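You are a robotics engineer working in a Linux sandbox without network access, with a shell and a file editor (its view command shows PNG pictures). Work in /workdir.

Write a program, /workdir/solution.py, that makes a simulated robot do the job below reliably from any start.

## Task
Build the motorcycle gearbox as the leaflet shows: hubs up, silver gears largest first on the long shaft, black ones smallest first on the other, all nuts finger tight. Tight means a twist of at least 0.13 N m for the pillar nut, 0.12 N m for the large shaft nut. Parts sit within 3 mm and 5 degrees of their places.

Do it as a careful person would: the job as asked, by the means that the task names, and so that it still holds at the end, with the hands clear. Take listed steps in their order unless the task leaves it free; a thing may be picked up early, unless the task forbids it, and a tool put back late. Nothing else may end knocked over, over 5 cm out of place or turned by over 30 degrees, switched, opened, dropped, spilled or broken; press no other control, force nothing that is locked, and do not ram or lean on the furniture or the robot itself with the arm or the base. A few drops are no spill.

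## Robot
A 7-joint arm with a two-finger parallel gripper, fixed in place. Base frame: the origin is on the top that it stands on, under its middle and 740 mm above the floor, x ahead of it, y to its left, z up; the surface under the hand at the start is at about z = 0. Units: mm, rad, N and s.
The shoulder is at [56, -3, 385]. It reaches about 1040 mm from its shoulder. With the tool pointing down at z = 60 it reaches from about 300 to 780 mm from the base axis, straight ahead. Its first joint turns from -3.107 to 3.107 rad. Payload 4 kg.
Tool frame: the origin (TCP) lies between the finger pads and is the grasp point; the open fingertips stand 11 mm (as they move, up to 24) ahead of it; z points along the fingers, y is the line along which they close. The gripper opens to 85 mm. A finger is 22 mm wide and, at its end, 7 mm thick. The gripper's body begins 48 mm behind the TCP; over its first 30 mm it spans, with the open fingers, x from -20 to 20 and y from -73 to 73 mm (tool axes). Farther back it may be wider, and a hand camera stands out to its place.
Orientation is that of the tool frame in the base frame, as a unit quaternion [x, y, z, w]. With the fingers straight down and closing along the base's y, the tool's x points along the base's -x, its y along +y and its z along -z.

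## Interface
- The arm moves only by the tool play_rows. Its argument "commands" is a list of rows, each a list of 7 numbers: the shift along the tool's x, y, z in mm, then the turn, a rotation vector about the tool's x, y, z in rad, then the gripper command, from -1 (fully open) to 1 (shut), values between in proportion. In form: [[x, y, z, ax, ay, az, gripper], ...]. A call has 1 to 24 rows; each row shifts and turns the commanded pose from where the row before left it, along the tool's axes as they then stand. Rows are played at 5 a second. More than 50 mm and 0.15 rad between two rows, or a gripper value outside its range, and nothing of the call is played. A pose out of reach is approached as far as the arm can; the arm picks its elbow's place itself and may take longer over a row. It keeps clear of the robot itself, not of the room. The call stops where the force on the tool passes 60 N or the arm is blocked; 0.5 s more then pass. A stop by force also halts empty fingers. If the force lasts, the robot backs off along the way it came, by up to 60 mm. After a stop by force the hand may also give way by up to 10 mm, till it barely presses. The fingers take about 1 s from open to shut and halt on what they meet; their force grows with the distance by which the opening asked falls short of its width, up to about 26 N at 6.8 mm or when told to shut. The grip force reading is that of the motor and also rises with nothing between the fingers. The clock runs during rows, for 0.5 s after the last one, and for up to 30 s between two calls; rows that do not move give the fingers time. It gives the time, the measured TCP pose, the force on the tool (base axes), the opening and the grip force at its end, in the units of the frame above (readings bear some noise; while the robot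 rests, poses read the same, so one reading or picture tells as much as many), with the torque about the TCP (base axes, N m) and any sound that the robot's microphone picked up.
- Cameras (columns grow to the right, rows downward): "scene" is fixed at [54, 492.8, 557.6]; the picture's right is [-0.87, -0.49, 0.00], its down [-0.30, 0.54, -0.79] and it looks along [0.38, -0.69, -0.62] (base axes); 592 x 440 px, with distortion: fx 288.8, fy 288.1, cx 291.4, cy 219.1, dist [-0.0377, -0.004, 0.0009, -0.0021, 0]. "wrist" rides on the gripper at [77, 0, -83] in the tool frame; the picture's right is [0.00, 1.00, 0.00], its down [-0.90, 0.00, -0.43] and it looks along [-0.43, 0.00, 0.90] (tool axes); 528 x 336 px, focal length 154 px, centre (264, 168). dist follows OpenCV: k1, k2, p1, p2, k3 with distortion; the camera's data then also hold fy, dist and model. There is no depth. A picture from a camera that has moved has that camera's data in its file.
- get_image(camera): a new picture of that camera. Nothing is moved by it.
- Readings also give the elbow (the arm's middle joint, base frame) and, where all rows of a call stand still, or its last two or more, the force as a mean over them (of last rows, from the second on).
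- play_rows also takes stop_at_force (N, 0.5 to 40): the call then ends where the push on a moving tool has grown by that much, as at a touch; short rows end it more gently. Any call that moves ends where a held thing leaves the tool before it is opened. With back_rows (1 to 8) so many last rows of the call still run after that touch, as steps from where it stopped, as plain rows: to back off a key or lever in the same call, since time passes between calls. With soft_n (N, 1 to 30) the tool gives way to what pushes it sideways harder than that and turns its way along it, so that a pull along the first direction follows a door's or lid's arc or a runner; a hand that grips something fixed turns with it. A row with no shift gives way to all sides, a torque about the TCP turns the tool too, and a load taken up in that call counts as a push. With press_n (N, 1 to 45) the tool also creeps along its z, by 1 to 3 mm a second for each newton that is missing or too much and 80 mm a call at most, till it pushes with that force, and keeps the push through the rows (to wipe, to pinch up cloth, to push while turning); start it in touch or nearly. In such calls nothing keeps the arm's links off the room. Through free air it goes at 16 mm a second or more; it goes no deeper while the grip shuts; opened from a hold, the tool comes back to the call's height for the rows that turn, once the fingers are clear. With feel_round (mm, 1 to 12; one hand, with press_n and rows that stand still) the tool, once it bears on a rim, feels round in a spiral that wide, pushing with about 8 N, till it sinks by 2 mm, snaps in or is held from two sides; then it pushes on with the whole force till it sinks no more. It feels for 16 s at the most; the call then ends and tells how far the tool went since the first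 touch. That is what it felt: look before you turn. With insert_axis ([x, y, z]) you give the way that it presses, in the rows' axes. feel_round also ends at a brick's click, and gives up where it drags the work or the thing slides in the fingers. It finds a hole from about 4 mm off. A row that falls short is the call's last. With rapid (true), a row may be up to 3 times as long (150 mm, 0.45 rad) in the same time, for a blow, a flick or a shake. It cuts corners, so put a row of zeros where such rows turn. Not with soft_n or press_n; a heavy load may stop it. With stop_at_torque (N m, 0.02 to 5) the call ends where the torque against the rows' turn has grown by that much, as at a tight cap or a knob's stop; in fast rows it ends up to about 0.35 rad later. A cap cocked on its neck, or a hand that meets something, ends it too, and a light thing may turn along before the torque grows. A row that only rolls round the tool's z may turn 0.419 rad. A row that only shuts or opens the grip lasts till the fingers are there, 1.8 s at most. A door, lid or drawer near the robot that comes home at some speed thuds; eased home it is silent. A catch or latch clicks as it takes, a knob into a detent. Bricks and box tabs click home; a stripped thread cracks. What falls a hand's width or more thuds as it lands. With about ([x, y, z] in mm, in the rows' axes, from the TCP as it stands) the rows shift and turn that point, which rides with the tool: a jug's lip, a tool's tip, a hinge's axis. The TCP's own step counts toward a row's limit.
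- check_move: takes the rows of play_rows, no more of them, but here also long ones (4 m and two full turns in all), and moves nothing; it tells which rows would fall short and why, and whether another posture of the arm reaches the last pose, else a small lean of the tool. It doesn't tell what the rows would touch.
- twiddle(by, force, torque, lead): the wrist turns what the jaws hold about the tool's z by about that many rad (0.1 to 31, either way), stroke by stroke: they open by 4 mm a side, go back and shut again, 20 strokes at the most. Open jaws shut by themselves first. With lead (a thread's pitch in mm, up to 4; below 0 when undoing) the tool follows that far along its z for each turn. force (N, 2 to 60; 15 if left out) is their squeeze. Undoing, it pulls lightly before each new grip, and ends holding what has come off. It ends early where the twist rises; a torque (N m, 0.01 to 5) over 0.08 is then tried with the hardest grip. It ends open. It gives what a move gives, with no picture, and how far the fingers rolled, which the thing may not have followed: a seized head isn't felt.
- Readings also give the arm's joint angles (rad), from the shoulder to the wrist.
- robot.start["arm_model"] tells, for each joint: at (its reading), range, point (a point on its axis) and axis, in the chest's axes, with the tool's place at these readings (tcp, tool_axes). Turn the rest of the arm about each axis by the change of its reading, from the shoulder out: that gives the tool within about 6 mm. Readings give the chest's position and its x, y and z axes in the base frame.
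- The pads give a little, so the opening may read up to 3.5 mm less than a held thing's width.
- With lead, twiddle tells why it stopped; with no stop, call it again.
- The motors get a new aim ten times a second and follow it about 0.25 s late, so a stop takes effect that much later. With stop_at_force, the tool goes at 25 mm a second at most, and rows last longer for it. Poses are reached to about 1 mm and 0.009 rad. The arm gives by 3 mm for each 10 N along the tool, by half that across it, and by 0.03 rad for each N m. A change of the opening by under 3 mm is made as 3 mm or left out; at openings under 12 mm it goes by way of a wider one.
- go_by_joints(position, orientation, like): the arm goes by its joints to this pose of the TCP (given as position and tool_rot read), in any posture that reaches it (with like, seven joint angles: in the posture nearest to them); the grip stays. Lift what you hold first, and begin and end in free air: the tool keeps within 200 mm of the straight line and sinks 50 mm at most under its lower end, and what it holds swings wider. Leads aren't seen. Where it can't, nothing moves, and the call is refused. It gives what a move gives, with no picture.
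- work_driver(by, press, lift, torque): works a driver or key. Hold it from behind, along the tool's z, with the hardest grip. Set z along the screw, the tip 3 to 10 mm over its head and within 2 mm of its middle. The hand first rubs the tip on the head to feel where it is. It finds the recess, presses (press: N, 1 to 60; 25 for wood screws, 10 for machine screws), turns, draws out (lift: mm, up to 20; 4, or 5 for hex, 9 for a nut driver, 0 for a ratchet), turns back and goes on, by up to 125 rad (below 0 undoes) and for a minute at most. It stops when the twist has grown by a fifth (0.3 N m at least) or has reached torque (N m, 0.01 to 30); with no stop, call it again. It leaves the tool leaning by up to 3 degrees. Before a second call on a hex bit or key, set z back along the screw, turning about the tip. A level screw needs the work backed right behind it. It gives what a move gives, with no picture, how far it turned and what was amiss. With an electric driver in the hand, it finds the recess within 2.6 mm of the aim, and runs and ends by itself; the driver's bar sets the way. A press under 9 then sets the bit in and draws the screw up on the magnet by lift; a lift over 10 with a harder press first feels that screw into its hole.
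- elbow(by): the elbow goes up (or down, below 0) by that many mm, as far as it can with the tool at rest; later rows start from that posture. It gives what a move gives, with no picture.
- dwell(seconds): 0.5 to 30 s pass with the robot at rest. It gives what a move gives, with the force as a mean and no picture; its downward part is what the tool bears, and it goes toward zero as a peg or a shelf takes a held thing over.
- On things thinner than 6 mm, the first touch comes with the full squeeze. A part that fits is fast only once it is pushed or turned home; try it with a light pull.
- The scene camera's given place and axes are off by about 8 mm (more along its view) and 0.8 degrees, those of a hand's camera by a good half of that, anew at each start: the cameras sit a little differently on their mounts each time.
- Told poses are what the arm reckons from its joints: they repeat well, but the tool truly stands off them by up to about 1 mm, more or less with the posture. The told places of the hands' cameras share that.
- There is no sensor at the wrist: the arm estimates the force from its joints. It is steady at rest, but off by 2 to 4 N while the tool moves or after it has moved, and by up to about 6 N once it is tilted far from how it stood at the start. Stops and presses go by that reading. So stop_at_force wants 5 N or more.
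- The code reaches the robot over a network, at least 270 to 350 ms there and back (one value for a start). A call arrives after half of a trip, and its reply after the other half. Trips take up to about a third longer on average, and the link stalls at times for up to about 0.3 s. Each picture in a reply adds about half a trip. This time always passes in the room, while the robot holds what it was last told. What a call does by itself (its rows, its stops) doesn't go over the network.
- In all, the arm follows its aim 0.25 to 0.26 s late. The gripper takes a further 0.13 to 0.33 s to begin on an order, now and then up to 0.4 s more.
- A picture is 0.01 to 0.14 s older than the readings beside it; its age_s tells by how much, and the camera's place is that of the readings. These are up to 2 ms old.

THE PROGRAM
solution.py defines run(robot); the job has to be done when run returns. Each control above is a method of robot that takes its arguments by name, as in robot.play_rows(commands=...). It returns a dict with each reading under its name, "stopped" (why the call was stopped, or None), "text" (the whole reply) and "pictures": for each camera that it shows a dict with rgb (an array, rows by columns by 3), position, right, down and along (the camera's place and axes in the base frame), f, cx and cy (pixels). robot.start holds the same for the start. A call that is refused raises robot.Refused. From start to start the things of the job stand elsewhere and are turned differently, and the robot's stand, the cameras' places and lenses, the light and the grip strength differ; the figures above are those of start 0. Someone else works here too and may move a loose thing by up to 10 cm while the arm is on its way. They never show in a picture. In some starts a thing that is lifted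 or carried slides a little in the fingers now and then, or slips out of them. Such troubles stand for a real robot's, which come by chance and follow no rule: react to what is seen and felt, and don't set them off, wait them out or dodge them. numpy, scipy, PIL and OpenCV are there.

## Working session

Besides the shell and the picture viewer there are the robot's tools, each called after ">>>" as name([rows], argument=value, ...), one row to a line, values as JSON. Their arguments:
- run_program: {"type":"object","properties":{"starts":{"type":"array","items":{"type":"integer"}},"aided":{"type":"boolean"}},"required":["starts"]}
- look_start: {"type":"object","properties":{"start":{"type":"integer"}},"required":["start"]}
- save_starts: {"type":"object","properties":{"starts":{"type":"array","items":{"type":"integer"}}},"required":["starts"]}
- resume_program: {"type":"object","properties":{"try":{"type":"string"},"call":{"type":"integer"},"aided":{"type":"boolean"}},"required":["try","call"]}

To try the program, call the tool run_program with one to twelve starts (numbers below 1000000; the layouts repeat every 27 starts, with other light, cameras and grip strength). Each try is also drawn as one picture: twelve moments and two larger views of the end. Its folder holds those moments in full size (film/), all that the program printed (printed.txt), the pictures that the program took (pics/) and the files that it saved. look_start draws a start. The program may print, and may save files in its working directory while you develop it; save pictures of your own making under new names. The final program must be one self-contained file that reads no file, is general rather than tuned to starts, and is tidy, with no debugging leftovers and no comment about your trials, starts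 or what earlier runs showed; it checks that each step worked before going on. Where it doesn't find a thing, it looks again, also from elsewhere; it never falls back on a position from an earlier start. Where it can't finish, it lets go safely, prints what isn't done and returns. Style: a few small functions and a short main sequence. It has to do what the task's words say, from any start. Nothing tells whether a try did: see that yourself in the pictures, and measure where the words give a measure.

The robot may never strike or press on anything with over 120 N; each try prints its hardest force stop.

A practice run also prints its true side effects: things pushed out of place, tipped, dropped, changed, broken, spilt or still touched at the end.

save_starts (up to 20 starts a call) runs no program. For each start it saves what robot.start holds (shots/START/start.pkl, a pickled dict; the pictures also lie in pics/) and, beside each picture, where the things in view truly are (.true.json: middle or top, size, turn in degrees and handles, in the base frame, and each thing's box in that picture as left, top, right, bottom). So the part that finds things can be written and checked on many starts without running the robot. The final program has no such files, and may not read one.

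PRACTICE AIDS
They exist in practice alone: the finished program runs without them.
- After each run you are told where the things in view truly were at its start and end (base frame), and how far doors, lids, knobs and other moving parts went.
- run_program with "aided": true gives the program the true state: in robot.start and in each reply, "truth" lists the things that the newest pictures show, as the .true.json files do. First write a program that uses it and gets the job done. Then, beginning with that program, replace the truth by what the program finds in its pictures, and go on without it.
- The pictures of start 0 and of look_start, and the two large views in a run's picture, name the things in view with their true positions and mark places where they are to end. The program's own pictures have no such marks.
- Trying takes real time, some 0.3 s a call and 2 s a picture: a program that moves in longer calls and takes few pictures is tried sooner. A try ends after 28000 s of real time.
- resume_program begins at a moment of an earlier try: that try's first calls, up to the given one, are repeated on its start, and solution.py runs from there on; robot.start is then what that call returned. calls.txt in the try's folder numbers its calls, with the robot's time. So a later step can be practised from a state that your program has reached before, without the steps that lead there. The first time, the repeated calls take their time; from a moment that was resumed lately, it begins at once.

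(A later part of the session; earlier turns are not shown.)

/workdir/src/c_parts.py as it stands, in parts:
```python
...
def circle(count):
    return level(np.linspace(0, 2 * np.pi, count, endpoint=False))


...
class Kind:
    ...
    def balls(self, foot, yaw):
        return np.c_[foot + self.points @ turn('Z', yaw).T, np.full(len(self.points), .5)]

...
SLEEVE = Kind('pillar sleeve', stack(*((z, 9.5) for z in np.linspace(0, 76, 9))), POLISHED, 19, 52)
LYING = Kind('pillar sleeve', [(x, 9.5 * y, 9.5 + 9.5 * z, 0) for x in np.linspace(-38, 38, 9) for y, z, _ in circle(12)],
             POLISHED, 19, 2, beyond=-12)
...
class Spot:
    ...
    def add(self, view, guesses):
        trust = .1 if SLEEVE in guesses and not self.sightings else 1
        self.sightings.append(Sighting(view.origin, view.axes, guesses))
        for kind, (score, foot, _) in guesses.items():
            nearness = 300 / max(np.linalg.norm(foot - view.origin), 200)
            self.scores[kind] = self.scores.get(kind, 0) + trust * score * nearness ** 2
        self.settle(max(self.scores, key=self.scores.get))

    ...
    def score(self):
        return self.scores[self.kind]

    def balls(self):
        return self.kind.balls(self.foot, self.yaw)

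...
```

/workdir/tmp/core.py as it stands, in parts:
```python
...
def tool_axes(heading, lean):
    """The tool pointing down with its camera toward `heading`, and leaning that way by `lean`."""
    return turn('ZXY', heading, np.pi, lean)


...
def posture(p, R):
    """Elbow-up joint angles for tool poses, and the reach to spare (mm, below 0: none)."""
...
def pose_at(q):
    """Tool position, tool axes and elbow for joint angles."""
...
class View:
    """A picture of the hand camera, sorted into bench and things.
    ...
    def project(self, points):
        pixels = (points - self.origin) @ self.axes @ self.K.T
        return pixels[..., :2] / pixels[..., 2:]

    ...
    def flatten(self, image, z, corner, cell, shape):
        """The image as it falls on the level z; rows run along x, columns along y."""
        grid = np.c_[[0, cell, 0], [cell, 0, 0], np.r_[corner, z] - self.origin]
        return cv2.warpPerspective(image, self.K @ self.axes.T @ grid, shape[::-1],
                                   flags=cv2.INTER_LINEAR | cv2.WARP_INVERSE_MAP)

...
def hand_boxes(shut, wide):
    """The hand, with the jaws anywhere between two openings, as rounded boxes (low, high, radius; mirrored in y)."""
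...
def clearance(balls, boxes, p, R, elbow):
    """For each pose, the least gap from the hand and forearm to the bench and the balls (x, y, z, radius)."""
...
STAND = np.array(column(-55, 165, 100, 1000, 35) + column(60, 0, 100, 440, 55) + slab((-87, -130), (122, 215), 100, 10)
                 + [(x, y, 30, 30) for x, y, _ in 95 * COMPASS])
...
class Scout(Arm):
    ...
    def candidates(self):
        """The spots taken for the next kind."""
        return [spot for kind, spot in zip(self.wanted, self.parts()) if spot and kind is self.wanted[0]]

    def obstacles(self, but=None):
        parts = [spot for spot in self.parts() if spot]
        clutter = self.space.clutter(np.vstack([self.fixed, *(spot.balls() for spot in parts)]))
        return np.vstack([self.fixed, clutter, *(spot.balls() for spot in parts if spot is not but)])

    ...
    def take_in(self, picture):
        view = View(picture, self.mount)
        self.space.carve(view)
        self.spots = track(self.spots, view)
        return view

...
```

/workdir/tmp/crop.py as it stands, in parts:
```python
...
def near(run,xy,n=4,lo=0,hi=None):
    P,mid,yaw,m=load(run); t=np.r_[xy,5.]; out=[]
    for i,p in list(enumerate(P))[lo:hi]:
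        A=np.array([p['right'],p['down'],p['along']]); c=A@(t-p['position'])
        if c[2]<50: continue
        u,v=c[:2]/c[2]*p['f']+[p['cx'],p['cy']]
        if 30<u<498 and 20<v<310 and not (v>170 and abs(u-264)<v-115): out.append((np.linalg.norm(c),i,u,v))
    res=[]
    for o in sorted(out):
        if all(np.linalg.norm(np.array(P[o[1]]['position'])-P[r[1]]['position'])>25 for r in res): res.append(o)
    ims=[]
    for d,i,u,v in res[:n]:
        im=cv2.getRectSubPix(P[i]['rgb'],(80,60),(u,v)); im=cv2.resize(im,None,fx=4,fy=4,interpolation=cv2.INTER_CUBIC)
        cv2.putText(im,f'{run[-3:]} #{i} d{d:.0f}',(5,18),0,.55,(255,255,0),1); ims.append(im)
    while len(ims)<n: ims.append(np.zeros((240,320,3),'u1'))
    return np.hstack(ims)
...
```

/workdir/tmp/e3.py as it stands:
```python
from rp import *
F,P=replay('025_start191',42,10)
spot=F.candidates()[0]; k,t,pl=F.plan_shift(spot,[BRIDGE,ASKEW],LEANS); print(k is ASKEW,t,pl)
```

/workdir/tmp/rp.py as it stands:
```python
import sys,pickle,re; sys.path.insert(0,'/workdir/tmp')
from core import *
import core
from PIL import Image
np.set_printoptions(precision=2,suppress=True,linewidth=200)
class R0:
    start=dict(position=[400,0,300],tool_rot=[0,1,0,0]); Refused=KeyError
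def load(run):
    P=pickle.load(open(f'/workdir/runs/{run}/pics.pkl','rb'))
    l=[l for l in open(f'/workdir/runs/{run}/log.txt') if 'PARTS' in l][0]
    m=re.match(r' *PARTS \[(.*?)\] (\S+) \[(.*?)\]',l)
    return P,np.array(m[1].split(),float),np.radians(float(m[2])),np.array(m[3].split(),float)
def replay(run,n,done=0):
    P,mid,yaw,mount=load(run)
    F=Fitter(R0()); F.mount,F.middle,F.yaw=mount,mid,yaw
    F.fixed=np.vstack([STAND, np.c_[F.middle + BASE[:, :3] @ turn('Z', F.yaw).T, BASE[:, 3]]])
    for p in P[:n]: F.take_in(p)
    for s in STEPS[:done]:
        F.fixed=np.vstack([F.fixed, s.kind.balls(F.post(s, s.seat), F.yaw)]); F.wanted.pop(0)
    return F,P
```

View /workdir/tmp/m.png

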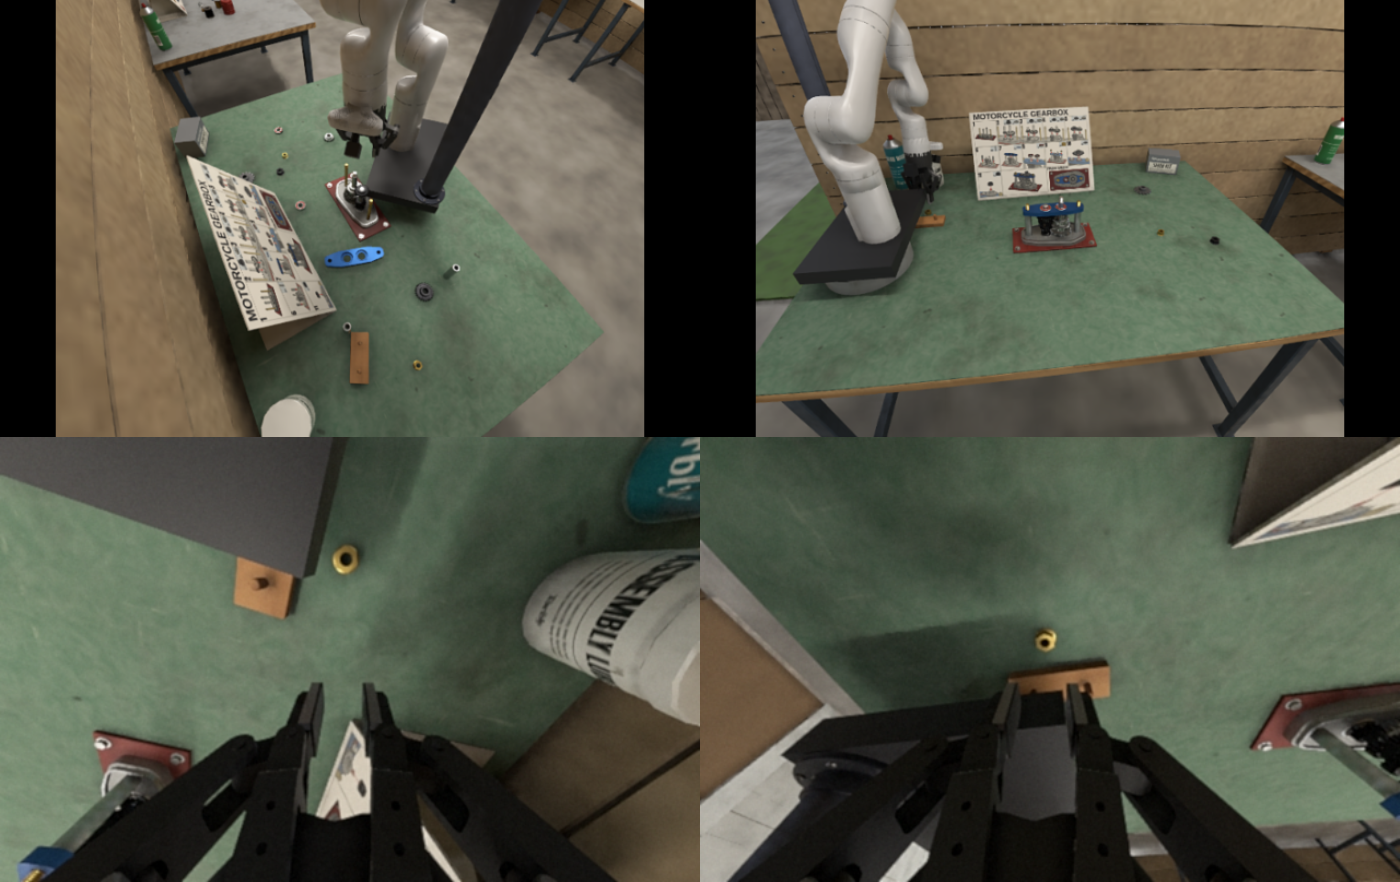

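```bash
cd /workdir/tmp; cat > e8.py <<'E'
from rp import *
P,mid,yaw,m=load('026_start241'); print(mid,np.degrees(yaw))
t=np.array([122,215,100.]); out=[]
for i,p in enumerate(P):
    A=np.array([p['right'],p['down'],p['along']]); c=A@(t-p['position'])
    if c[2]<50: continue
    u,v=c[:2]/c[2]*p['f']+[p['cx'],p['cy']]
    if 30<u<498 and 20<v<310 and not (v>170 and abs(u-264)<v-115): out.append((np.linalg.norm(c),i))
ims=[]
for d,i in sorted(out)[:5]:
    V=View(P[i],m); u,v=V.project(t); im=cv2.resize(cv2.getRectSubPix(P[i]['rgb'],(150,120),(u,v)),None,fx=3,fy=3,interpolation=cv2.INTER_CUBIC)
    for q,c in ((t,(255,0,0)),(t-[0,0,30],(255,128,0)),(t-[60,0,0],(255,0,0)),(t-[0,60,0],(255,0,0)),([127,227,116],(0,255,255))):
        a=(V.project(np.array(q,float))-[u,v]+[74.5,59.5]+.5)*3-.5; cv2.circle(im,tuple(a.round().astype(int)),2,c,-1)
    cv2.putText(im,f'#{i} d{d:.0f}',(5,18),0,.55,(255,255,0),1); ims.append(im)
f=np.array(Image.open('../runs/026_start241/film/11_593s.png').convert('RGB'))[130:250,250:400]
ims.append(cv2.resize(f,(450,360),interpolation=cv2.INTER_CUBIC))
Image.fromarray(np.vstack([np.hstack(ims[:3]),np.hstack(ims[3:])])).save('m.png')
E
python e8.py; awk '/^ fit small black/{c++} c==1' ../runs/026_start241/log.txt | cut -c1-150 | sed -n '5p;13,22p'
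```

```text
[142.  212.9   0. ] 314.9996627317251
  plan -> (gap 14.2 h102 l-30 z0.0) (gap 1.9 h420 l-30 z79.0)
  put_on small black gear@-21 [13.4 -0.  35.1] (gap 1.9 h420 l-30 z79.0) [call 117 t=325 pic 30]
   travel [130.1 232.9 202.1] h60l-30 [call 117 t=325 pic 30]
    . 121 2r {'stop_at_force': 7} p=[130.2 233.3 133.8] F=[ 0.2  1.8 -2. ] Mz=-0.21 w=25.6 q3=-0.0 stopped in row 2: the force on the tool changed by 
    . 122 2r {'feel_round': 4} p=[132.1 233.   86.9] F=[0.4 0.6 1.9] Mz=-0.09 w=25.2 q3=-0.1 the tool went since the first touch: [1.4, -0.3, -10.5] s
    . 123 1r {'stop_at_force': 7} p=[132.  232.5 115.7] F=[ 0.9 -0.1 -4.3] Mz=-0.16 w=25.2 q3=-0.1 
   lower -> 79.00
   . 124 1r  p=[132.  232.5 115.9] F=[ 0.8 -0.4 -2.6] Mz=-0.16 w=35.6 q3=-0.1 
   press_home -> 0
 DONE small black gear@-21 []
 withdraw  [call 124 t=348 pic 30]
```

View /workdir/tmp/m.png

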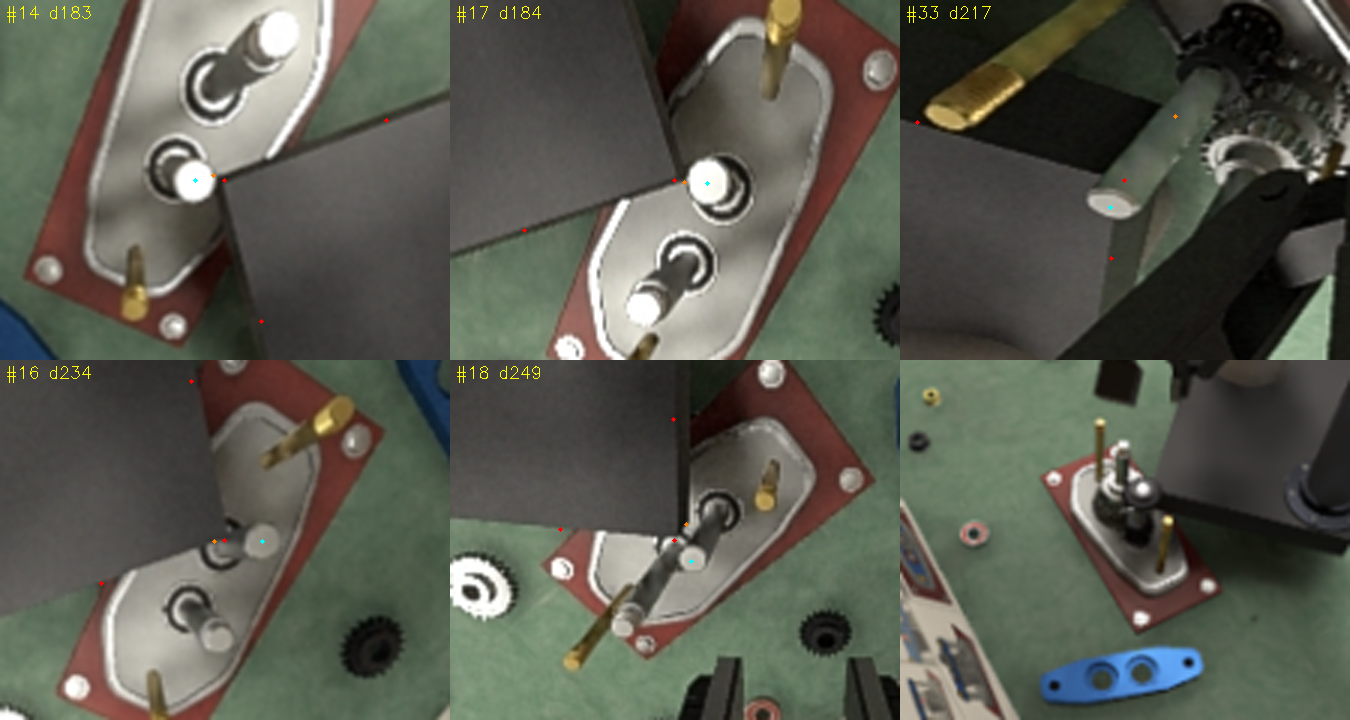

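```bash
cd /workdir; python - <<'E'
import json,glob
names={}
for f in glob.glob('shots/*/pics/*.true.json'):
    for t in json.load(open(f))['things']: names.setdefault(t['name'],t)
for n,t in names.items():
    if 'gear' not in n or 'base' in n: print({k:v for k,v in t.items() if k!='box'})
E
for r in 228 231; do n=$(grep -n -m1 "not on its post" runs/026_start$r/log.txt | cut -d: -f1); sed -n "$((n-9)),$((n+4))p" runs/026_start$r/log.txt | cut -c1-260; echo; done
```

```text
{'name': 'pillar sleeve', 'centre': [244.0, 301.0, 44.0], 'size': [19.0, 19.0, 76.0], 'yaw': 23.0, 'tilt': 0, 'foot_top_z': [6.0, 82.0]}
{'name': 'red shaft bearing', 'centre': [688.0, 487.0, 5.0], 'size': [32.0, 32.0, 9.0], 'yaw': -93.0, 'tilt': 0, 'foot_top_z': [0.0, 9.0]}
{'name': 'bearing bridge', 'centre': [28.0, 286.0, 6.0], 'size': [168.0, 45.0, 12.0], 'yaw': 91.0, 'tilt': 0, 'foot_top_z': [0.0, 12.0]}
{'name': 'front sprocket', 'centre': [575.0, 518.0, 8.0], 'size': [63.0, 62.0, 16.0], 'yaw': -24.0, 'tilt': 0, 'foot_top_z': [0.0, 16.0]}
{'name': 'pillar nut', 'centre': [111.0, 287.0, 6.0], 'size': [21.0, 21.0, 11.0], 'yaw': -20.0, 'tilt': 0, 'foot_top_z': [0.0, 11.0]}
{'name': 'large shaft nut', 'centre': [131.0, -126.0, 6.0], 'size': [27.0, 27.0, 11.0], 'yaw': -65.0, 'tilt': 0, 'foot_top_z': [0.0, 11.0]}
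    . 495 1r  p=[330.  244.7 136.9] F=[ 0.8 -1.2 -1.2] Mz=-0.03 w=29.5 q3=0.9 
   stroke -> 3.14 -0.03
   . 496 24r  p=[337.9 256.3 134.7] F=[-11.3   4.2  -1.3] Mz=-0.05 w=31.2 q3=0.1 
    . 497 1r  p=[332.5 257.8 134.8] F=[-18.2   7.1   3.2] Mz=-0.17 w=19.7 q3=0.0 
    . 498 23r {'stop_at_torque': 0.25} p=[328.8 243.2 133.8] F=[-21.4   1.3   2. ] Mz=0.01 w=19.7 q3=0.9 
    . 499 1r  p=[328.7 243.3 133.7] F=[-0.8 -1.3 -0.8] Mz=-0.16 w=28.3 q3=0.9 
   stroke -> 3.14 -0.02
   . 500 24r  p=[347.3 263.3 139. ] F=[-1.9 18.5  0.1] Mz=-0.47 w=30.0 q3=0.1 
    . 501 1r  p=[351.9 255.7 138.9] F=[ 6.1  4.4 -0.1] Mz=-0.1 w=0.0 q3=0.1 
    TROUBLE the pillar nut is not on its post
 withdraw  [call 501 t=1236 pic 70]
  . 502 1r  p=[355.6 257.2 139.7] F=[ 4.7  1.  -2.2] Mz=-0.03 w=29.3 q3=0.1 
  . 503 2r  p=[347.1 251.8 191.9] F=[ 0.5 -1.  -1.5] Mz=-0.08 w=28.8 q3=0.2 
 fit pillar nut@-70 [call 503 t=1240 pic 70]

    . 330 1r  p=[ 231.5 -118.6  137.1] F=[-1.2 -0.3  0.4] Mz=-0.03 w=28.8 q3=0.1 
   stroke -> 1.05 0.07
   . 331 9r  p=[ 235.2 -126.9  138.8] F=[ 6.5 13.1 10.6] Mz=-0.09 w=31.2 q3=0.1 
    . 332 1r  p=[ 235.  -120.8  139.8] F=[ 9.  30.1 12.3] Mz=-0.16 w=18.9 q3=0.1 
    . 333 8r {'stop_at_torque': 0.25} p=[ 234.3 -122.9  140.1] F=[18.3 27.7 12.2] Mz=-0.19 w=17.1 q3=0.1 
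    . 334 1r  p=[ 234.5 -122.7  140.1] F=[-1.6  0.6 -0.7] Mz=-0.01 w=29.7 q3=0.1 
   stroke -> 1.05 -0.06
   . 335 9r  p=[ 226.2 -126.5  133.3] F=[ 1.3 14.4  1.8] Mz=0.06 w=30.9 q3=0.1 
    . 336 1r  p=[ 218.7 -131.1  134.3] F=[-14.4  -2.7   5.6] Mz=0.02 w=0.0 q3=0.1 
    TROUBLE the pillar nut is not on its post
 withdraw  [call 336 t=860 pic 55]
  . 337 1r  p=[ 216.9 -130.7  134.2] F=[-5.3 -0.6  1.8] Mz=-0.1 w=28.8 q3=0.1 
  . 338 2r  p=[ 225.8 -131.3  193.4] F=[-0.9  1.   0.8] Mz=-0.07 w=28.8 q3=0.1 
 fit pillar nut@70 [call 338 t=863 pic 55]
```

```bash
cd /workdir; n=$(grep -n -m1 "way_to_screw" runs/026_start231/log.txt | cut -d: -f1); sed -n "$((n+4)),$((n+19))p" runs/026_start231/log.txt | cut -c1-120; echo; n=$(grep -n "way_to_screw" runs/026_start228/log.txt | sed -n 2p | cut -d: -f1); sed -n "$((n)),$((n+27))p" runs/026_start228/log.txt | cut -c1-150; sed -n '301,303p' runs/026_start231/calls.txt | cut -c1-600
```

```text
   . 299 2r {'stop_at_force': 7} p=[ 230.  -121.1  136.8] F=[-1.8 -0.6  1.5] Mz=0.0 w=29.1 q3=0.1 
    . 300 1r  p=[ 229.6 -120.1  136.9] F=[-1.6  2.5  1.5] Mz=-0.02 w=20.1 q3=0.1 
    . 301 8r {'stop_at_torque': 0.25} p=[ 231.4 -117.5  136.7] F=[0.8 4.9 0.6] Mz=-0.08 w=19.5 q3=0.1 
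    . 302 1r  p=[ 231.4 -117.6  136.7] F=[-1.3 -1.7  0.6] Mz=-0.1 w=28.8 q3=0.1 
   stroke -> 1.04 0.01
   . 303 9r  p=[ 230.3 -124.5  136.8] F=[-0.4  2.   0.2] Mz=0.03 w=28.8 q3=0.0 
    . 304 1r  p=[ 228.8 -120.5  137.1] F=[-0.7 11.   1.2] Mz=0.01 w=19.5 q3=0.0 
    . 305 8r {'stop_at_torque': 0.25} p=[ 230.6 -117.   136.9] F=[ 1.7 11.1  1.8] Mz=0.03 w=19.5 q3=0.1 
    . 306 1r  p=[ 230.7 -116.9  136.9] F=[-0.8 -0.7  1.3] Mz=-0.02 w=28.8 q3=0.1 
   stroke -> 1.05 0.04
   . 307 9r  p=[ 231.3 -124.5  136.7] F=[-1.   3.2  1.9] Mz=0.04 w=29.1 q3=0.1 
    . 308 1r  p=[ 229.5 -120.5  136.9] F=[-0.8 13.8  1.7] Mz=0.08 w=19.5 q3=0.0 
    . 309 8r {'stop_at_torque': 0.25} p=[ 231.  -117.5  136.6] F=[ 2.1 12.3  2.3] Mz=-0.03 w=19.5 q3=0.1 
    . 310 1r  p=[ 231.1 -117.4  136.6] F=[ 0.1 -1.7  1.4] Mz=-0.08 w=28.8 q3=0.1 
   stroke -> 1.05 0.04
   . 311 9r  p=[ 232.1 -125.1  136.8] F=[0.1 5.5 2.8] Mz=0.03 w=29.7 q3=0.1 

   way_to_screw -> (gap 2.5 h90 l0 z3.1)
   withdraw  [call 470 t=1130 pic 70]
    . 471 2r  p=[332.5 252.3 195.3] F=[ 1.1 -0.3 -1.1] Mz=-0.06 w=29.3 q3=-0.0 
   travel [332.  252.2 180. ] h90l0 [call 471 t=1131 pic 70]
   . 473 2r {'stop_at_force': 7} p=[331.7 252.  135.3] F=[-0.1 -1.9 -1.1] Mz=0.04 w=29.3 q3=-0.0 
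    . 474 1r  p=[330.8 252.1 134.9] F=[-2.6 -0.9 -0.1] Mz=0.03 w=19.7 q3=-0.0 
    . 475 23r {'stop_at_torque': 0.25} p=[330.7 250.  134.5] F=[-0.9 -7.4 -2.3] Mz=0.03 w=19.7 q3=0.8 
    . 476 1r  p=[330.7 250.  134.5] F=[ 1.8 -1.9 -2.1] Mz=0.03 w=28.8 q3=0.8 
   stroke -> 3.14 0.00
   . 477 24r  p=[332.5 252.1 134.7] F=[-0.5 -1.8 -2.1] Mz=0.04 w=28.8 q3=-0.0 
   . 478 1r  p=[332.3 252.5 135.1] F=[ 0.9 -1.6 -2. ] Mz=-0.07 w=28.8 q3=-0.0 
    . 479 1r  p=[330.7 252.5 134.9] F=[-1.8 -0.8 -1.3] Mz=-0.15 w=19.7 q3=-0.0 
    . 480 23r {'stop_at_torque': 0.25} p=[330.5 249.6 134.4] F=[-1.8 -6.1 -1.6] Mz=0.01 w=19.7 q3=0.8 
    . 481 1r  p=[330.5 249.6 134.4] F=[ 0.9 -0.7 -1.7] Mz=0.0 w=28.8 q3=0.8 
   stroke -> 3.15 0.01
   . 482 24r  p=[334.2 254.6 135.5] F=[ 0.4 -0.9 -1.7] Mz=0.01 w=28.8 q3=-0.0 
   . 483 1r  p=[333.8 254.9 135.5] F=[ 1.1 -1.7 -1.8] Mz=-0.02 w=28.8 q3=-0.0 
    . 484 1r  p=[330.6 254.7 135.1] F=[-3.4 -1.3  0.2] Mz=0.0 w=21.1 q3=-0.0 
    . 485 23r {'stop_at_torque': 0.25} p=[330.8 247.  134.3] F=[-9.7 -4.9  0.3] Mz=0.11 w=20.9 q3=0.8 
    . 486 1r  p=[330.7 247.  134.2] F=[-0.4 -1.5 -1.2] Mz=0.04 w=28.8 q3=0.8 
   stroke -> 3.13 0.03
   . 487 24r  p=[336.  254.8 135.6] F=[-2.8 -0.2 -0.3] Mz=-0.13 w=29.3 q3=0.0 
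   . 488 1r  p=[335.7 254.3 135.5] F=[-4.1 -0.2  0.4] Mz=-0.01 w=29.5 q3=-0.0 
    . 489 1r  p=[330.9 253.9 135.7] F=[-11.8   0.1   1.4] Mz=-0.13 w=19.7 q3=-0.0 
    . 490 23r {'stop_at_torque': 0.25} p=[330.9 248.  134.5] F=[-13.5  -5.3  -0.8] Mz=0.07 w=19.7 q3=0.8 
    . 491 1r  p=[330.8 247.9 134.5] F=[ 0.4  0.4 -1.2] Mz=0.09 w=28.8 q3=0.8 
   stroke -> 3.14 -0.07
   . 492 24r  p=[337.  257.9 138.1] F=[-7.8  3.3  1.6] Mz=-0.15 w=30.0 q3=0.0 
301 785.9 s play_rows
302 787.7 s play_rows
303 790.3 s play_rows
```

```bash
cd /workdir; cat runs/02[2-6]*/log.txt | grep -oE "(out of reach|stopped|the tool went).*" | sed -E 's/-?[0-9]+(\.[0-9]+)?/N/g' | sort | uniq -c | sort -rn | cut -c1-270 | head -20; grep -h PARTS runs/026_start228/log.txt runs/026_start231/log.txt | cut -c1-90; grep -E "TROUBLE" runs/026_start228/log.txt | uniq -c
```

```text
    573 stopped in row N: the force on the tool changed by as much as was asked; the commanded pose now lies on the row's line, as far along as the tool got
    234 stopped in row N: the torque grew by the amount asked; the commanded pose is now the measured one
     76 the tool went since the first touch: [N, N, N] stopped in row N: it sank and bears again, or is held from two sides; the commanded pose is now the measured one
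     41 out of reach, approached as far as the arm can: row N (row N: the arm would meet the robot's body; short by N mm and N rad)
     31 the tool went since the first touch: [N, N, N]
     31 out of reach
     24 stopped in row N: the held thing left the tool; the commanded pose is now the measured one
     14 stopped: the held thing left the tool; the commanded pose is now the measured one q=[N, N, N, N, N, N, N]
      7 out of reach, approached as far as the arm can: row N (row N: the arm would meet the robot's body; short by N mm and N rad) stopped in row N: the force on the tool changed by as much as was asked; the commanded pose now lies o
      4 out of reach, approached as far as the arm can: row N (row N: joint N at its end (N is at the shoulder); short by N mm and N rad)
      3 stopped: the held thing left the tool; the commanded pose is now the measured one
      2 out of reach, approached as far as the arm can: row N, N (row N: the arm would meet the robot's body; short by N mm and N rad)
      1 stopped in row N: the arm was blocked (hand on the robot's body); the commanded pose is now the measured one
      1 out of reach, approached as far as the arm can: row N, N (row N: the arm would meet the robot's body; short by N mm and N rad) the tool went since the first touch: [N, N, N]
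      1 out of reach, approached as far as the arm can: row N (row N: the arm would meet the robot's body; short by N mm and N rad) the tool went since the first touch: [N, N, N] stopped in row N: the arm was blocked (hand on t
      1 out of reach, approached as far as the arm can: row N (row N: joint N, N at its end (N is at the shoulder); short by N mm and N rad)
 PARTS [402.  252.3   0. ] 0.10232000462069349 [ 0.8 -1.1  3.8 -3.   3.1  3.8] <largest si
 PARTS [280.8 -71.8   0. ] 224.9147829332 [ 4.2 -3.3  5.2  0.3 -3.6 -6. ] <largest silver 
      1      TROUBLE a move was cut short
      1    TROUBLE the small black gear did not come up
      1     TROUBLE a move was cut short
      1    TROUBLE the small black gear did not come up
      6    TROUBLE the pillar sleeve is no longer where it was
      1     TROUBLE the pillar nut is not on its post
     11    TROUBLE the pillar nut is not in sight
```

```bash
cd /workdir; grep -E -B5 "sleeve is no longer" runs/026_start228/log.txt | grep -E "find|plan|take|look_at" | cut -c1-150 | head -14; for r in runs/026*; do echo ${r##*t} $(grep -E "TROUBLE" $r/log.txt | sed 's/ *TROUBLE the//' | uniq -c | tr -s ' ' | tr '\n' ';') | cut -c1-330; done
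```

```text
  find -> <pillar sleeve [293.5 367.5   0. ] y0 s72 n9>
  plan -> (gap 44.3 h60 l0 z0.0) (gap 5.0 h30 l0 z20.0)
  take <pillar sleeve [293.5 367.5   0. ] y0 s72 n9> pillar sleeve (gap 44.3 h60 l0 z0.0) [call 219 t=509 pic 45]
  find -> <pillar sleeve [293.6 367.4   0. ] y0 s92 n11>
  plan -> (gap 44.4 h60 l0 z0.0) (gap 5.0 h30 l0 z20.0)
  take <pillar sleeve [293.6 367.4   0. ] y0 s92 n11> pillar sleeve (gap 44.4 h60 l0 z0.0) [call 225 t=517 pic 47]
  find -> <pillar sleeve [293.5 367.6   0. ] y0 s114 n13>
  plan -> (gap 44.4 h60 l0 z0.0) (gap 5.0 h30 l0 z20.0)
  take <pillar sleeve [293.5 367.6   0. ] y0 s114 n13> pillar sleeve (gap 44.4 h60 l0 z0.0) [call 231 t=524 pic 49]
  find -> <pillar sleeve [293.4 367.9   0. ] y0 s136 n15>
  plan -> (gap 44.4 h60 l0 z0.0) (gap 5.0 h30 l0 z20.0)
  take <pillar sleeve [293.4 367.9   0. ] y0 s136 n15> pillar sleeve (gap 44.4 h60 l0 z0.0) [call 237 t=532 pic 51]
  find -> <pillar sleeve [293.6 367.5   0. ] y0 s157 n17>
  plan -> (gap 44.3 h60 l0 z0.0) (gap 5.0 h30 l0 z20.0)
218 1 largest black gear did not come up; 12 bearing bridge is out of reach;
223 1 fingers missed the large silver gear; 3 TROUBLE a move was cut short;
226 2 TROUBLE a move was cut short;
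228 1 TROUBLE a move was cut short; 1 small black gear did not come up; 1 TROUBLE a move was cut short; 1 small black gear did not come up; 6 pillar sleeve is no longer where it was; 1 pillar nut is not on its post; 11 pillar nut is not in sight;
231 1 fingers missed the shaft bearing; 1 pillar nut is not on its post; 1 pillar nut does not go on; 1 pillar nut is not in sight; 1 pillar nut does not go on; 8 pillar nut is not in sight;
233 1 TROUBLE a move was cut short;
234 2 small silver gear did not come up; 1 pillar sleeve did not come up; 1 pillar sleeve is not in sight; 2 pillar sleeve did not come up; 1 re is no room to fit the pillar sleeve;
235 1 TROUBLE a move was cut short; 1 large black gear did not come up; 1 TROUBLE a move was cut short;
236 1 fingers missed the largest black gear; 1 re is no room to fit the pillar sleeve; 1 pillar sleeve is not in sight;
239 1 TROUBLE a move was cut short;
241
242 12 fingers missed the pillar nut;
```

```bash
cd /workdir/tmp; cat > e9.py <<'E'
from rp import *
F,P=replay('026_start228',44,8)
for i in 44,45,46,47:
    F.take_in(P[i]); c=F.candidates()
    print(i,[(s.kind is LYING,s.foot[:2].round(1),round(s.score()),len(s.sightings),s in c) for s in F.spots if s.family in (SLEEVE,LYING) and s.score()>3])
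E
OMP_NUM_THREADS=1 python e9.py; awk '/PARTS/{exit} /travel/{print $2,$3,$4,$5,$6}' ../runs/026_start228/log.txt | tr '\n' ';' | sed 's/\[call//g'; cat > e10.py <<'E'
import re,glob,numpy as np,json
for f in sorted(glob.glob('/workdir/runs/02[2-9]*/log.txt')):
    l=[l for l in open(f) if 'PARTS' in l]
    if not l: continue
    s=int(f.split('start')[1].split('/')[0]); T=sum((json.load(open(g))['things'] for g in glob.glob(f'/workdir/shots/{s%27}/pics/*.true.json')),[])
    e=[]
    for n,p in re.findall(r'<([a-z ]+) \[(.*?)\]',l[0]):
        p=np.array(p.split(),float)[:2]; d=[p-t['centre'][:2] for t in T if t['name'].endswith(n)]
        d=[x for x in d if np.linalg.norm(x)<8]
        if d and 'sleeve' not in n: a=np.arctan2(p[1],p[0]-60); e.append(d[0]@[[np.cos(a),-np.sin(a)],[np.sin(a),np.cos(a)]])
    print(s,np.mean(e,0).round(1),end='; ')
E
python e10.py
```

```text
44 [(True, array([477.6, 538. ]), 6, 3, False), (True, array([483.1, 258.1]), 7, 4, False), (True, array([349., 237.]), 6, 1, False), (True, array([135.8, 251.1]), 136, 15, True), (False, array([263.5, 332.2]), 11, 2, False), (False, array([293.4, 367.4]), 72, 9, True), (False, array([364.8, 234.6]), 6, 2, False)]
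45 [(True, array([477.6, 538. ]), 6, 3, False), (True, array([483.1, 258.1]), 7, 4, False), (True, array([349., 237.]), 6, 1, False), (True, array([135.8, 251.1]), 136, 15, True), (False, array([263.5, 332.2]), 11, 2, False), (False, array([364.8, 234.6]), 6, 2, False), (False, array([280. , 364.2]), 75, 10, True)]
46 [(True, array([477.6, 538. ]), 6, 3, False), (True, array([483.1, 258.1]), 7, 4, False), (True, array([349., 237.]), 5, 1, False), (True, array([135.8, 251.1]), 136, 15, True), (False, array([259.8, 331. ]), 25, 3, False), (False, array([293.5, 367.4]), 92, 11, True), (False, array([365.8, 234.4]), 11, 3, False)]
47 [(True, array([477.6, 538. ]), 6, 3, False), (True, array([483.1, 258.1]), 7, 4, False), (True, array([349., 237.]), 5, 1, False), (True, array([135.8, 251.1]), 136, 15, True), (False, array([259.8, 331. ]), 25, 3, False), (False, array([365.8, 234.4]), 11, 3, False), (False, array([280.2, 363.7]), 97, 12, True)]
[455.4 40.2 337. ] h6l0;[311. 264.2 337. ] h46l-0;[ 85.2 319. 337. ];[631.1 285.6 337. ] h27l0;[782.5 52.1 319.9] h4l15 ;[482.8 508.8 337. ] h50l-0;[214.1 518.2 337. ] h73l0;[ 77. 229.2 333.7] h179l30;[234.7 56.4 337. ] h18l-0;[-78.3 470.1 337. ] h106l-0;[697.4 402.5 333.7] h32l30 ;[774.2 272.1 295.1] h21l30 ;[412. 248.6 247. ] h-67l0;[333.7 317.5 197. ] h-53l0;[374.5 251.6 217. ] h39l0;[265.2 164.2 247. ] h39l0;[429.8 197.3 197. ] h130l0;[379.9 288.9 247. ] h144l0;136 [0.9 0.1]; 139 [ 2.3 -1.2]; 141 [-0.7  0.4]; 142 [ 1.3 -1.1]; 145 [0.5 0.8]; 147 [0.7 0.4]; 148 [-0.7 -0.2]; 151 [-0.1 -0.8]; 153 [0.3 0.1]; 156 [0.5 0.9]; 157 [-0.5 -0.6]; 159 [ 0.2 -0.1]; 164 [-1.2  0.1]; 167 [-1.7 -1.7]; 170 [-1.2 -1. ]; 171 [-0.2 -0.9]; 189 [-0.9  1.4]; 191 [1.1 1.3]; 192 [0.5 0.4]; 194 [-0.7  0.8]; 197 [0.4 0. ]; 198 [0.9 0.9]; 200 [0.8 0.5]; 203 [-0.6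  0.3]; 204 [-0.6 -0.7]; 206 [-0.9  0.1]; 208 [-0.6  0.3]; 209 [-0.1 -0.7]; 218 [-0.6 -1.6]; 223 [ 0.4 -1. ]; 226 [-0.   0.1]; 228 [3.  0.4]; 231 [-0.8 -1.8]; 233 [-1.2 -0.3]; 234 [-0.9 -1.7]; 235 [-0.1 -0.8]; 236 [-1.9 -1.1]; 239 [ 0.8 -0.2]; 241 [ 0.9 -0.4]; 242 [ 0.9 -1. ]; 
```

```bash
cd /workdir/tmp; cat > e11.py <<'E'
from rp import *
ims=[]
for run,n in ('025_start191',42),('026_start218',47):
    F,P=replay(run,n,10); spot=F.candidates()[0]; balls=F.obstacles(but=spot)
    im=np.zeros((400,400,3),'u1'); c=spot.foot[:2]-200
    for b in balls[np.argsort(balls[:,2])]:
        u=(b[:2]-c)
        cv2.circle(im,(int(u[1]),int(u[0])),4,tuple(int(v) for v in cv2.applyColorMap(np.array([[min(b[2]/280*255,255)]],'u1'),cv2.COLORMAP_JET)[0,0][::-1]),-1)
    for b in spot.balls(): cv2.circle(im,(int(b[1]-c[1]),int(b[0]-c[0])),1,(255,255,255),-1)
    V=View(P[n-1],F.mount); fl=V.flatten(V.rgb,0,c,1,(400,400)).astype('u1'); bm=V.flatten(V.bench.astype('u1'),0,c,1,(400,400))
    ims.append(np.hstack([im,fl,np.dstack([bm*200]*3)]))
Image.fromarray(np.vstack(ims)).save('m.png')
E
OMP_NUM_THREADS=1 python e11.py
```

```text
(no output)
```

View /workdir/tmp/m.png

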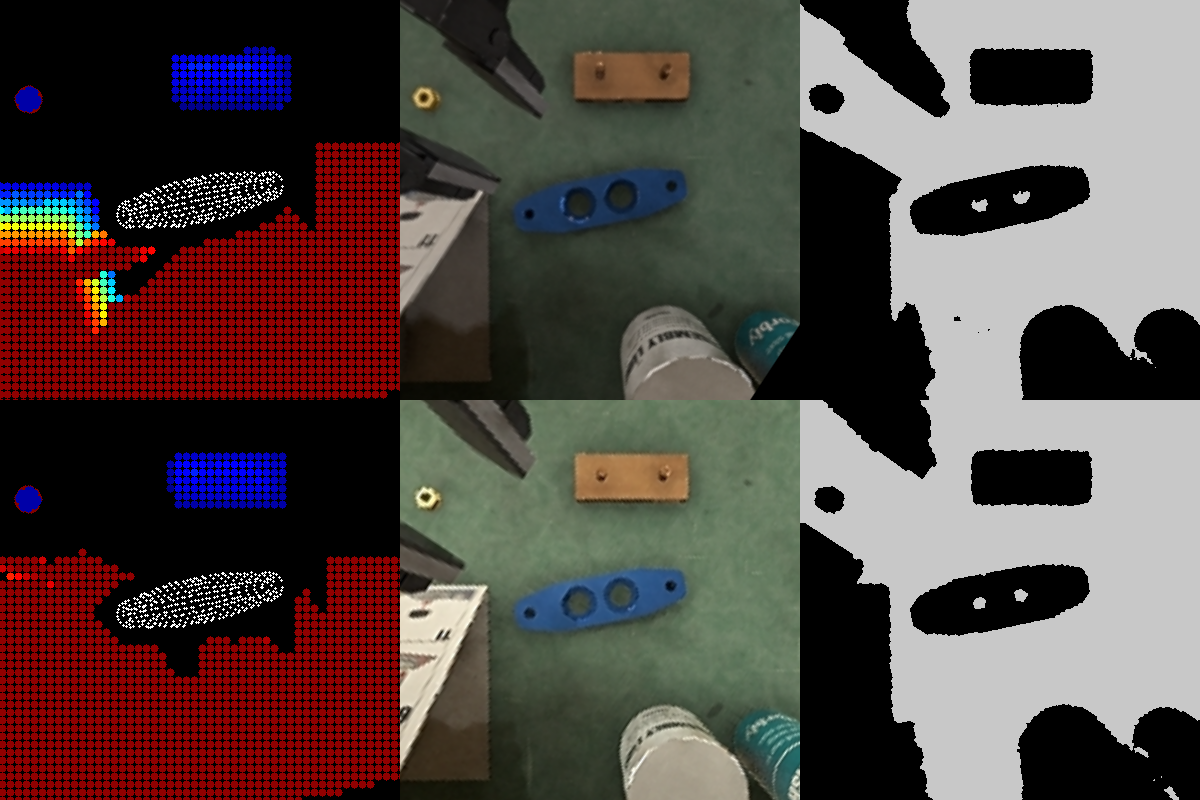

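```bash
cd /workdir/tmp; cat > e12.py <<'E'
from rp import *
import glob
seen=set()
for f in sorted(glob.glob('/workdir/runs/02[2-6]*/log.txt')):
    h=None
    for l in open(f):
        m=re.search(r'travel \[.*?\] h(-?\d+)l(-?\d+)',l)
        if m: h=np.radians([float(m[1]),float(m[2])])
        if "robot's body" in l:
            m=re.search(r'p=\[(.*?)\].* w=(\S+)',l); p=np.array(m[1].split(),float); w=float(m[2]); key=(f,tuple((p/15).round()))
            if key in seen: continue
            seen.add(key); R=tool_axes(*h); q,_=posture(p,R); el=pose_at(q)[2]
            g=[clearance(STAND,[b],p[None],R[None],el[None])[0] for b in hand_boxes(w,w)]
            print(f[-11:-8],p,np.degrees(h),w,np.array(g).round(),l[l.index('short'):][:22] if 'short' in l else '', 'FORCE' if 'stopped' in l else '')
E
python e12.py; grep -h "plan ->" ../runs/02[56]*/log.txt | awk '{g=$4; n++; if (g<0) a++; if (g<2) b++} END{print n,a,b}'
```

```text
156 [126.  226.8 127.4] [90. -8.] 18.7 [ 7. 43. 78. 99. 99. 99. 99.] short by 5.0 mm and 0. 
156 [125.7 226.5 100.2] [90. -8.] 18.7 [-1. 16. 51. 76. 80. 99. 99.] short by 0.0 mm and 0. 
156 [133.  235.6 100. ] [90. -8.] 18.5 [ 9. 20. 53. 78. 80. 99. 99.] short by 0.0 mm and 0. 
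156 [125.1 229.2 141.5] [90. -8.] 19.7 [21. 57. 92. 99. 99. 99. 99.] short by 6.0 mm and 0. FORCE
164 [-70.5 460.7 121.3] [-9. 58.] 62.0 [99. 99. 99. 99. 99. 99. 99.] short by 3.0 mm and 0. 
164 [-66.9 471.6 120.9] [-15.  58.] 62.0 [99. 99. 99. 99. 99. 99. 99.] short by 3.0 mm and 0. 
164 [-54.6 380.3  64.9] [54. 58.] 62.0 [64. 64. 64. 43. 56. 64. 57.] short by 6.0 mm and 0. 
203 [ 31.7 467.2 209.8] [150. -15.] 18.8 [99. 99. 99. 99. 99. 99. 99.] short by 4.0 mm and 0. 
228 [-30.2 245.1 146.3] [141.   0.] 19.7 [28.  4.  3. -1. 19. 75. 32.] short by 8.0 mm and 0. 
241 [127.  226.7 127.2] [90. -8.] 18.3 [ 7. 43. 78. 99. 99. 99. 99.] short by 5.0 mm and 0. 
241 [126.4 228.3 142.3] [90. -8.] 19.6 [21. 58. 93. 99. 99. 99. 99.] short by 4.0 mm and 0. FORCE
241 [127.9 226.7 134.2] [90. -8.] 25.2 [13. 50. 85. 99. 99. 99. 99.] short by 5.0 mm and 0. FORCE
241 [128.3 226.5 142.7] [90. -8.] 19.6 [21. 58. 93. 99. 99. 99. 99.] short by 3.0 mm and 0. FORCE
242 [109.  229.9  51.2] [80. -8.] 28.5 [18.  3.  7. 30. 31. 89. 99.] short by 23.0 mm and 0 
242 [108.8 230.   71.6] [80. -8.] 28.9 [ 7.  1. 24. 49. 51. 97. 99.] short by 15.0 mm and 0 
242 [110.1 232.8  65.6] [68. -8.] 28.5 [ 8. -0. 19. 44. 46. 95. 99.] short by 38.0 mm and 0 
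242 [109.4 231.8  60.4] [73. -8.] 28.9 [12.  1. 14. 39. 40. 93. 99.] short by 33.0 mm and 0 
242 [110.5 232.5  68. ] [69. -8.] 28.9 [ 8.  0. 21. 46. 48. 96. 99.] short by 40.0 mm and 0 
427 43 44
```

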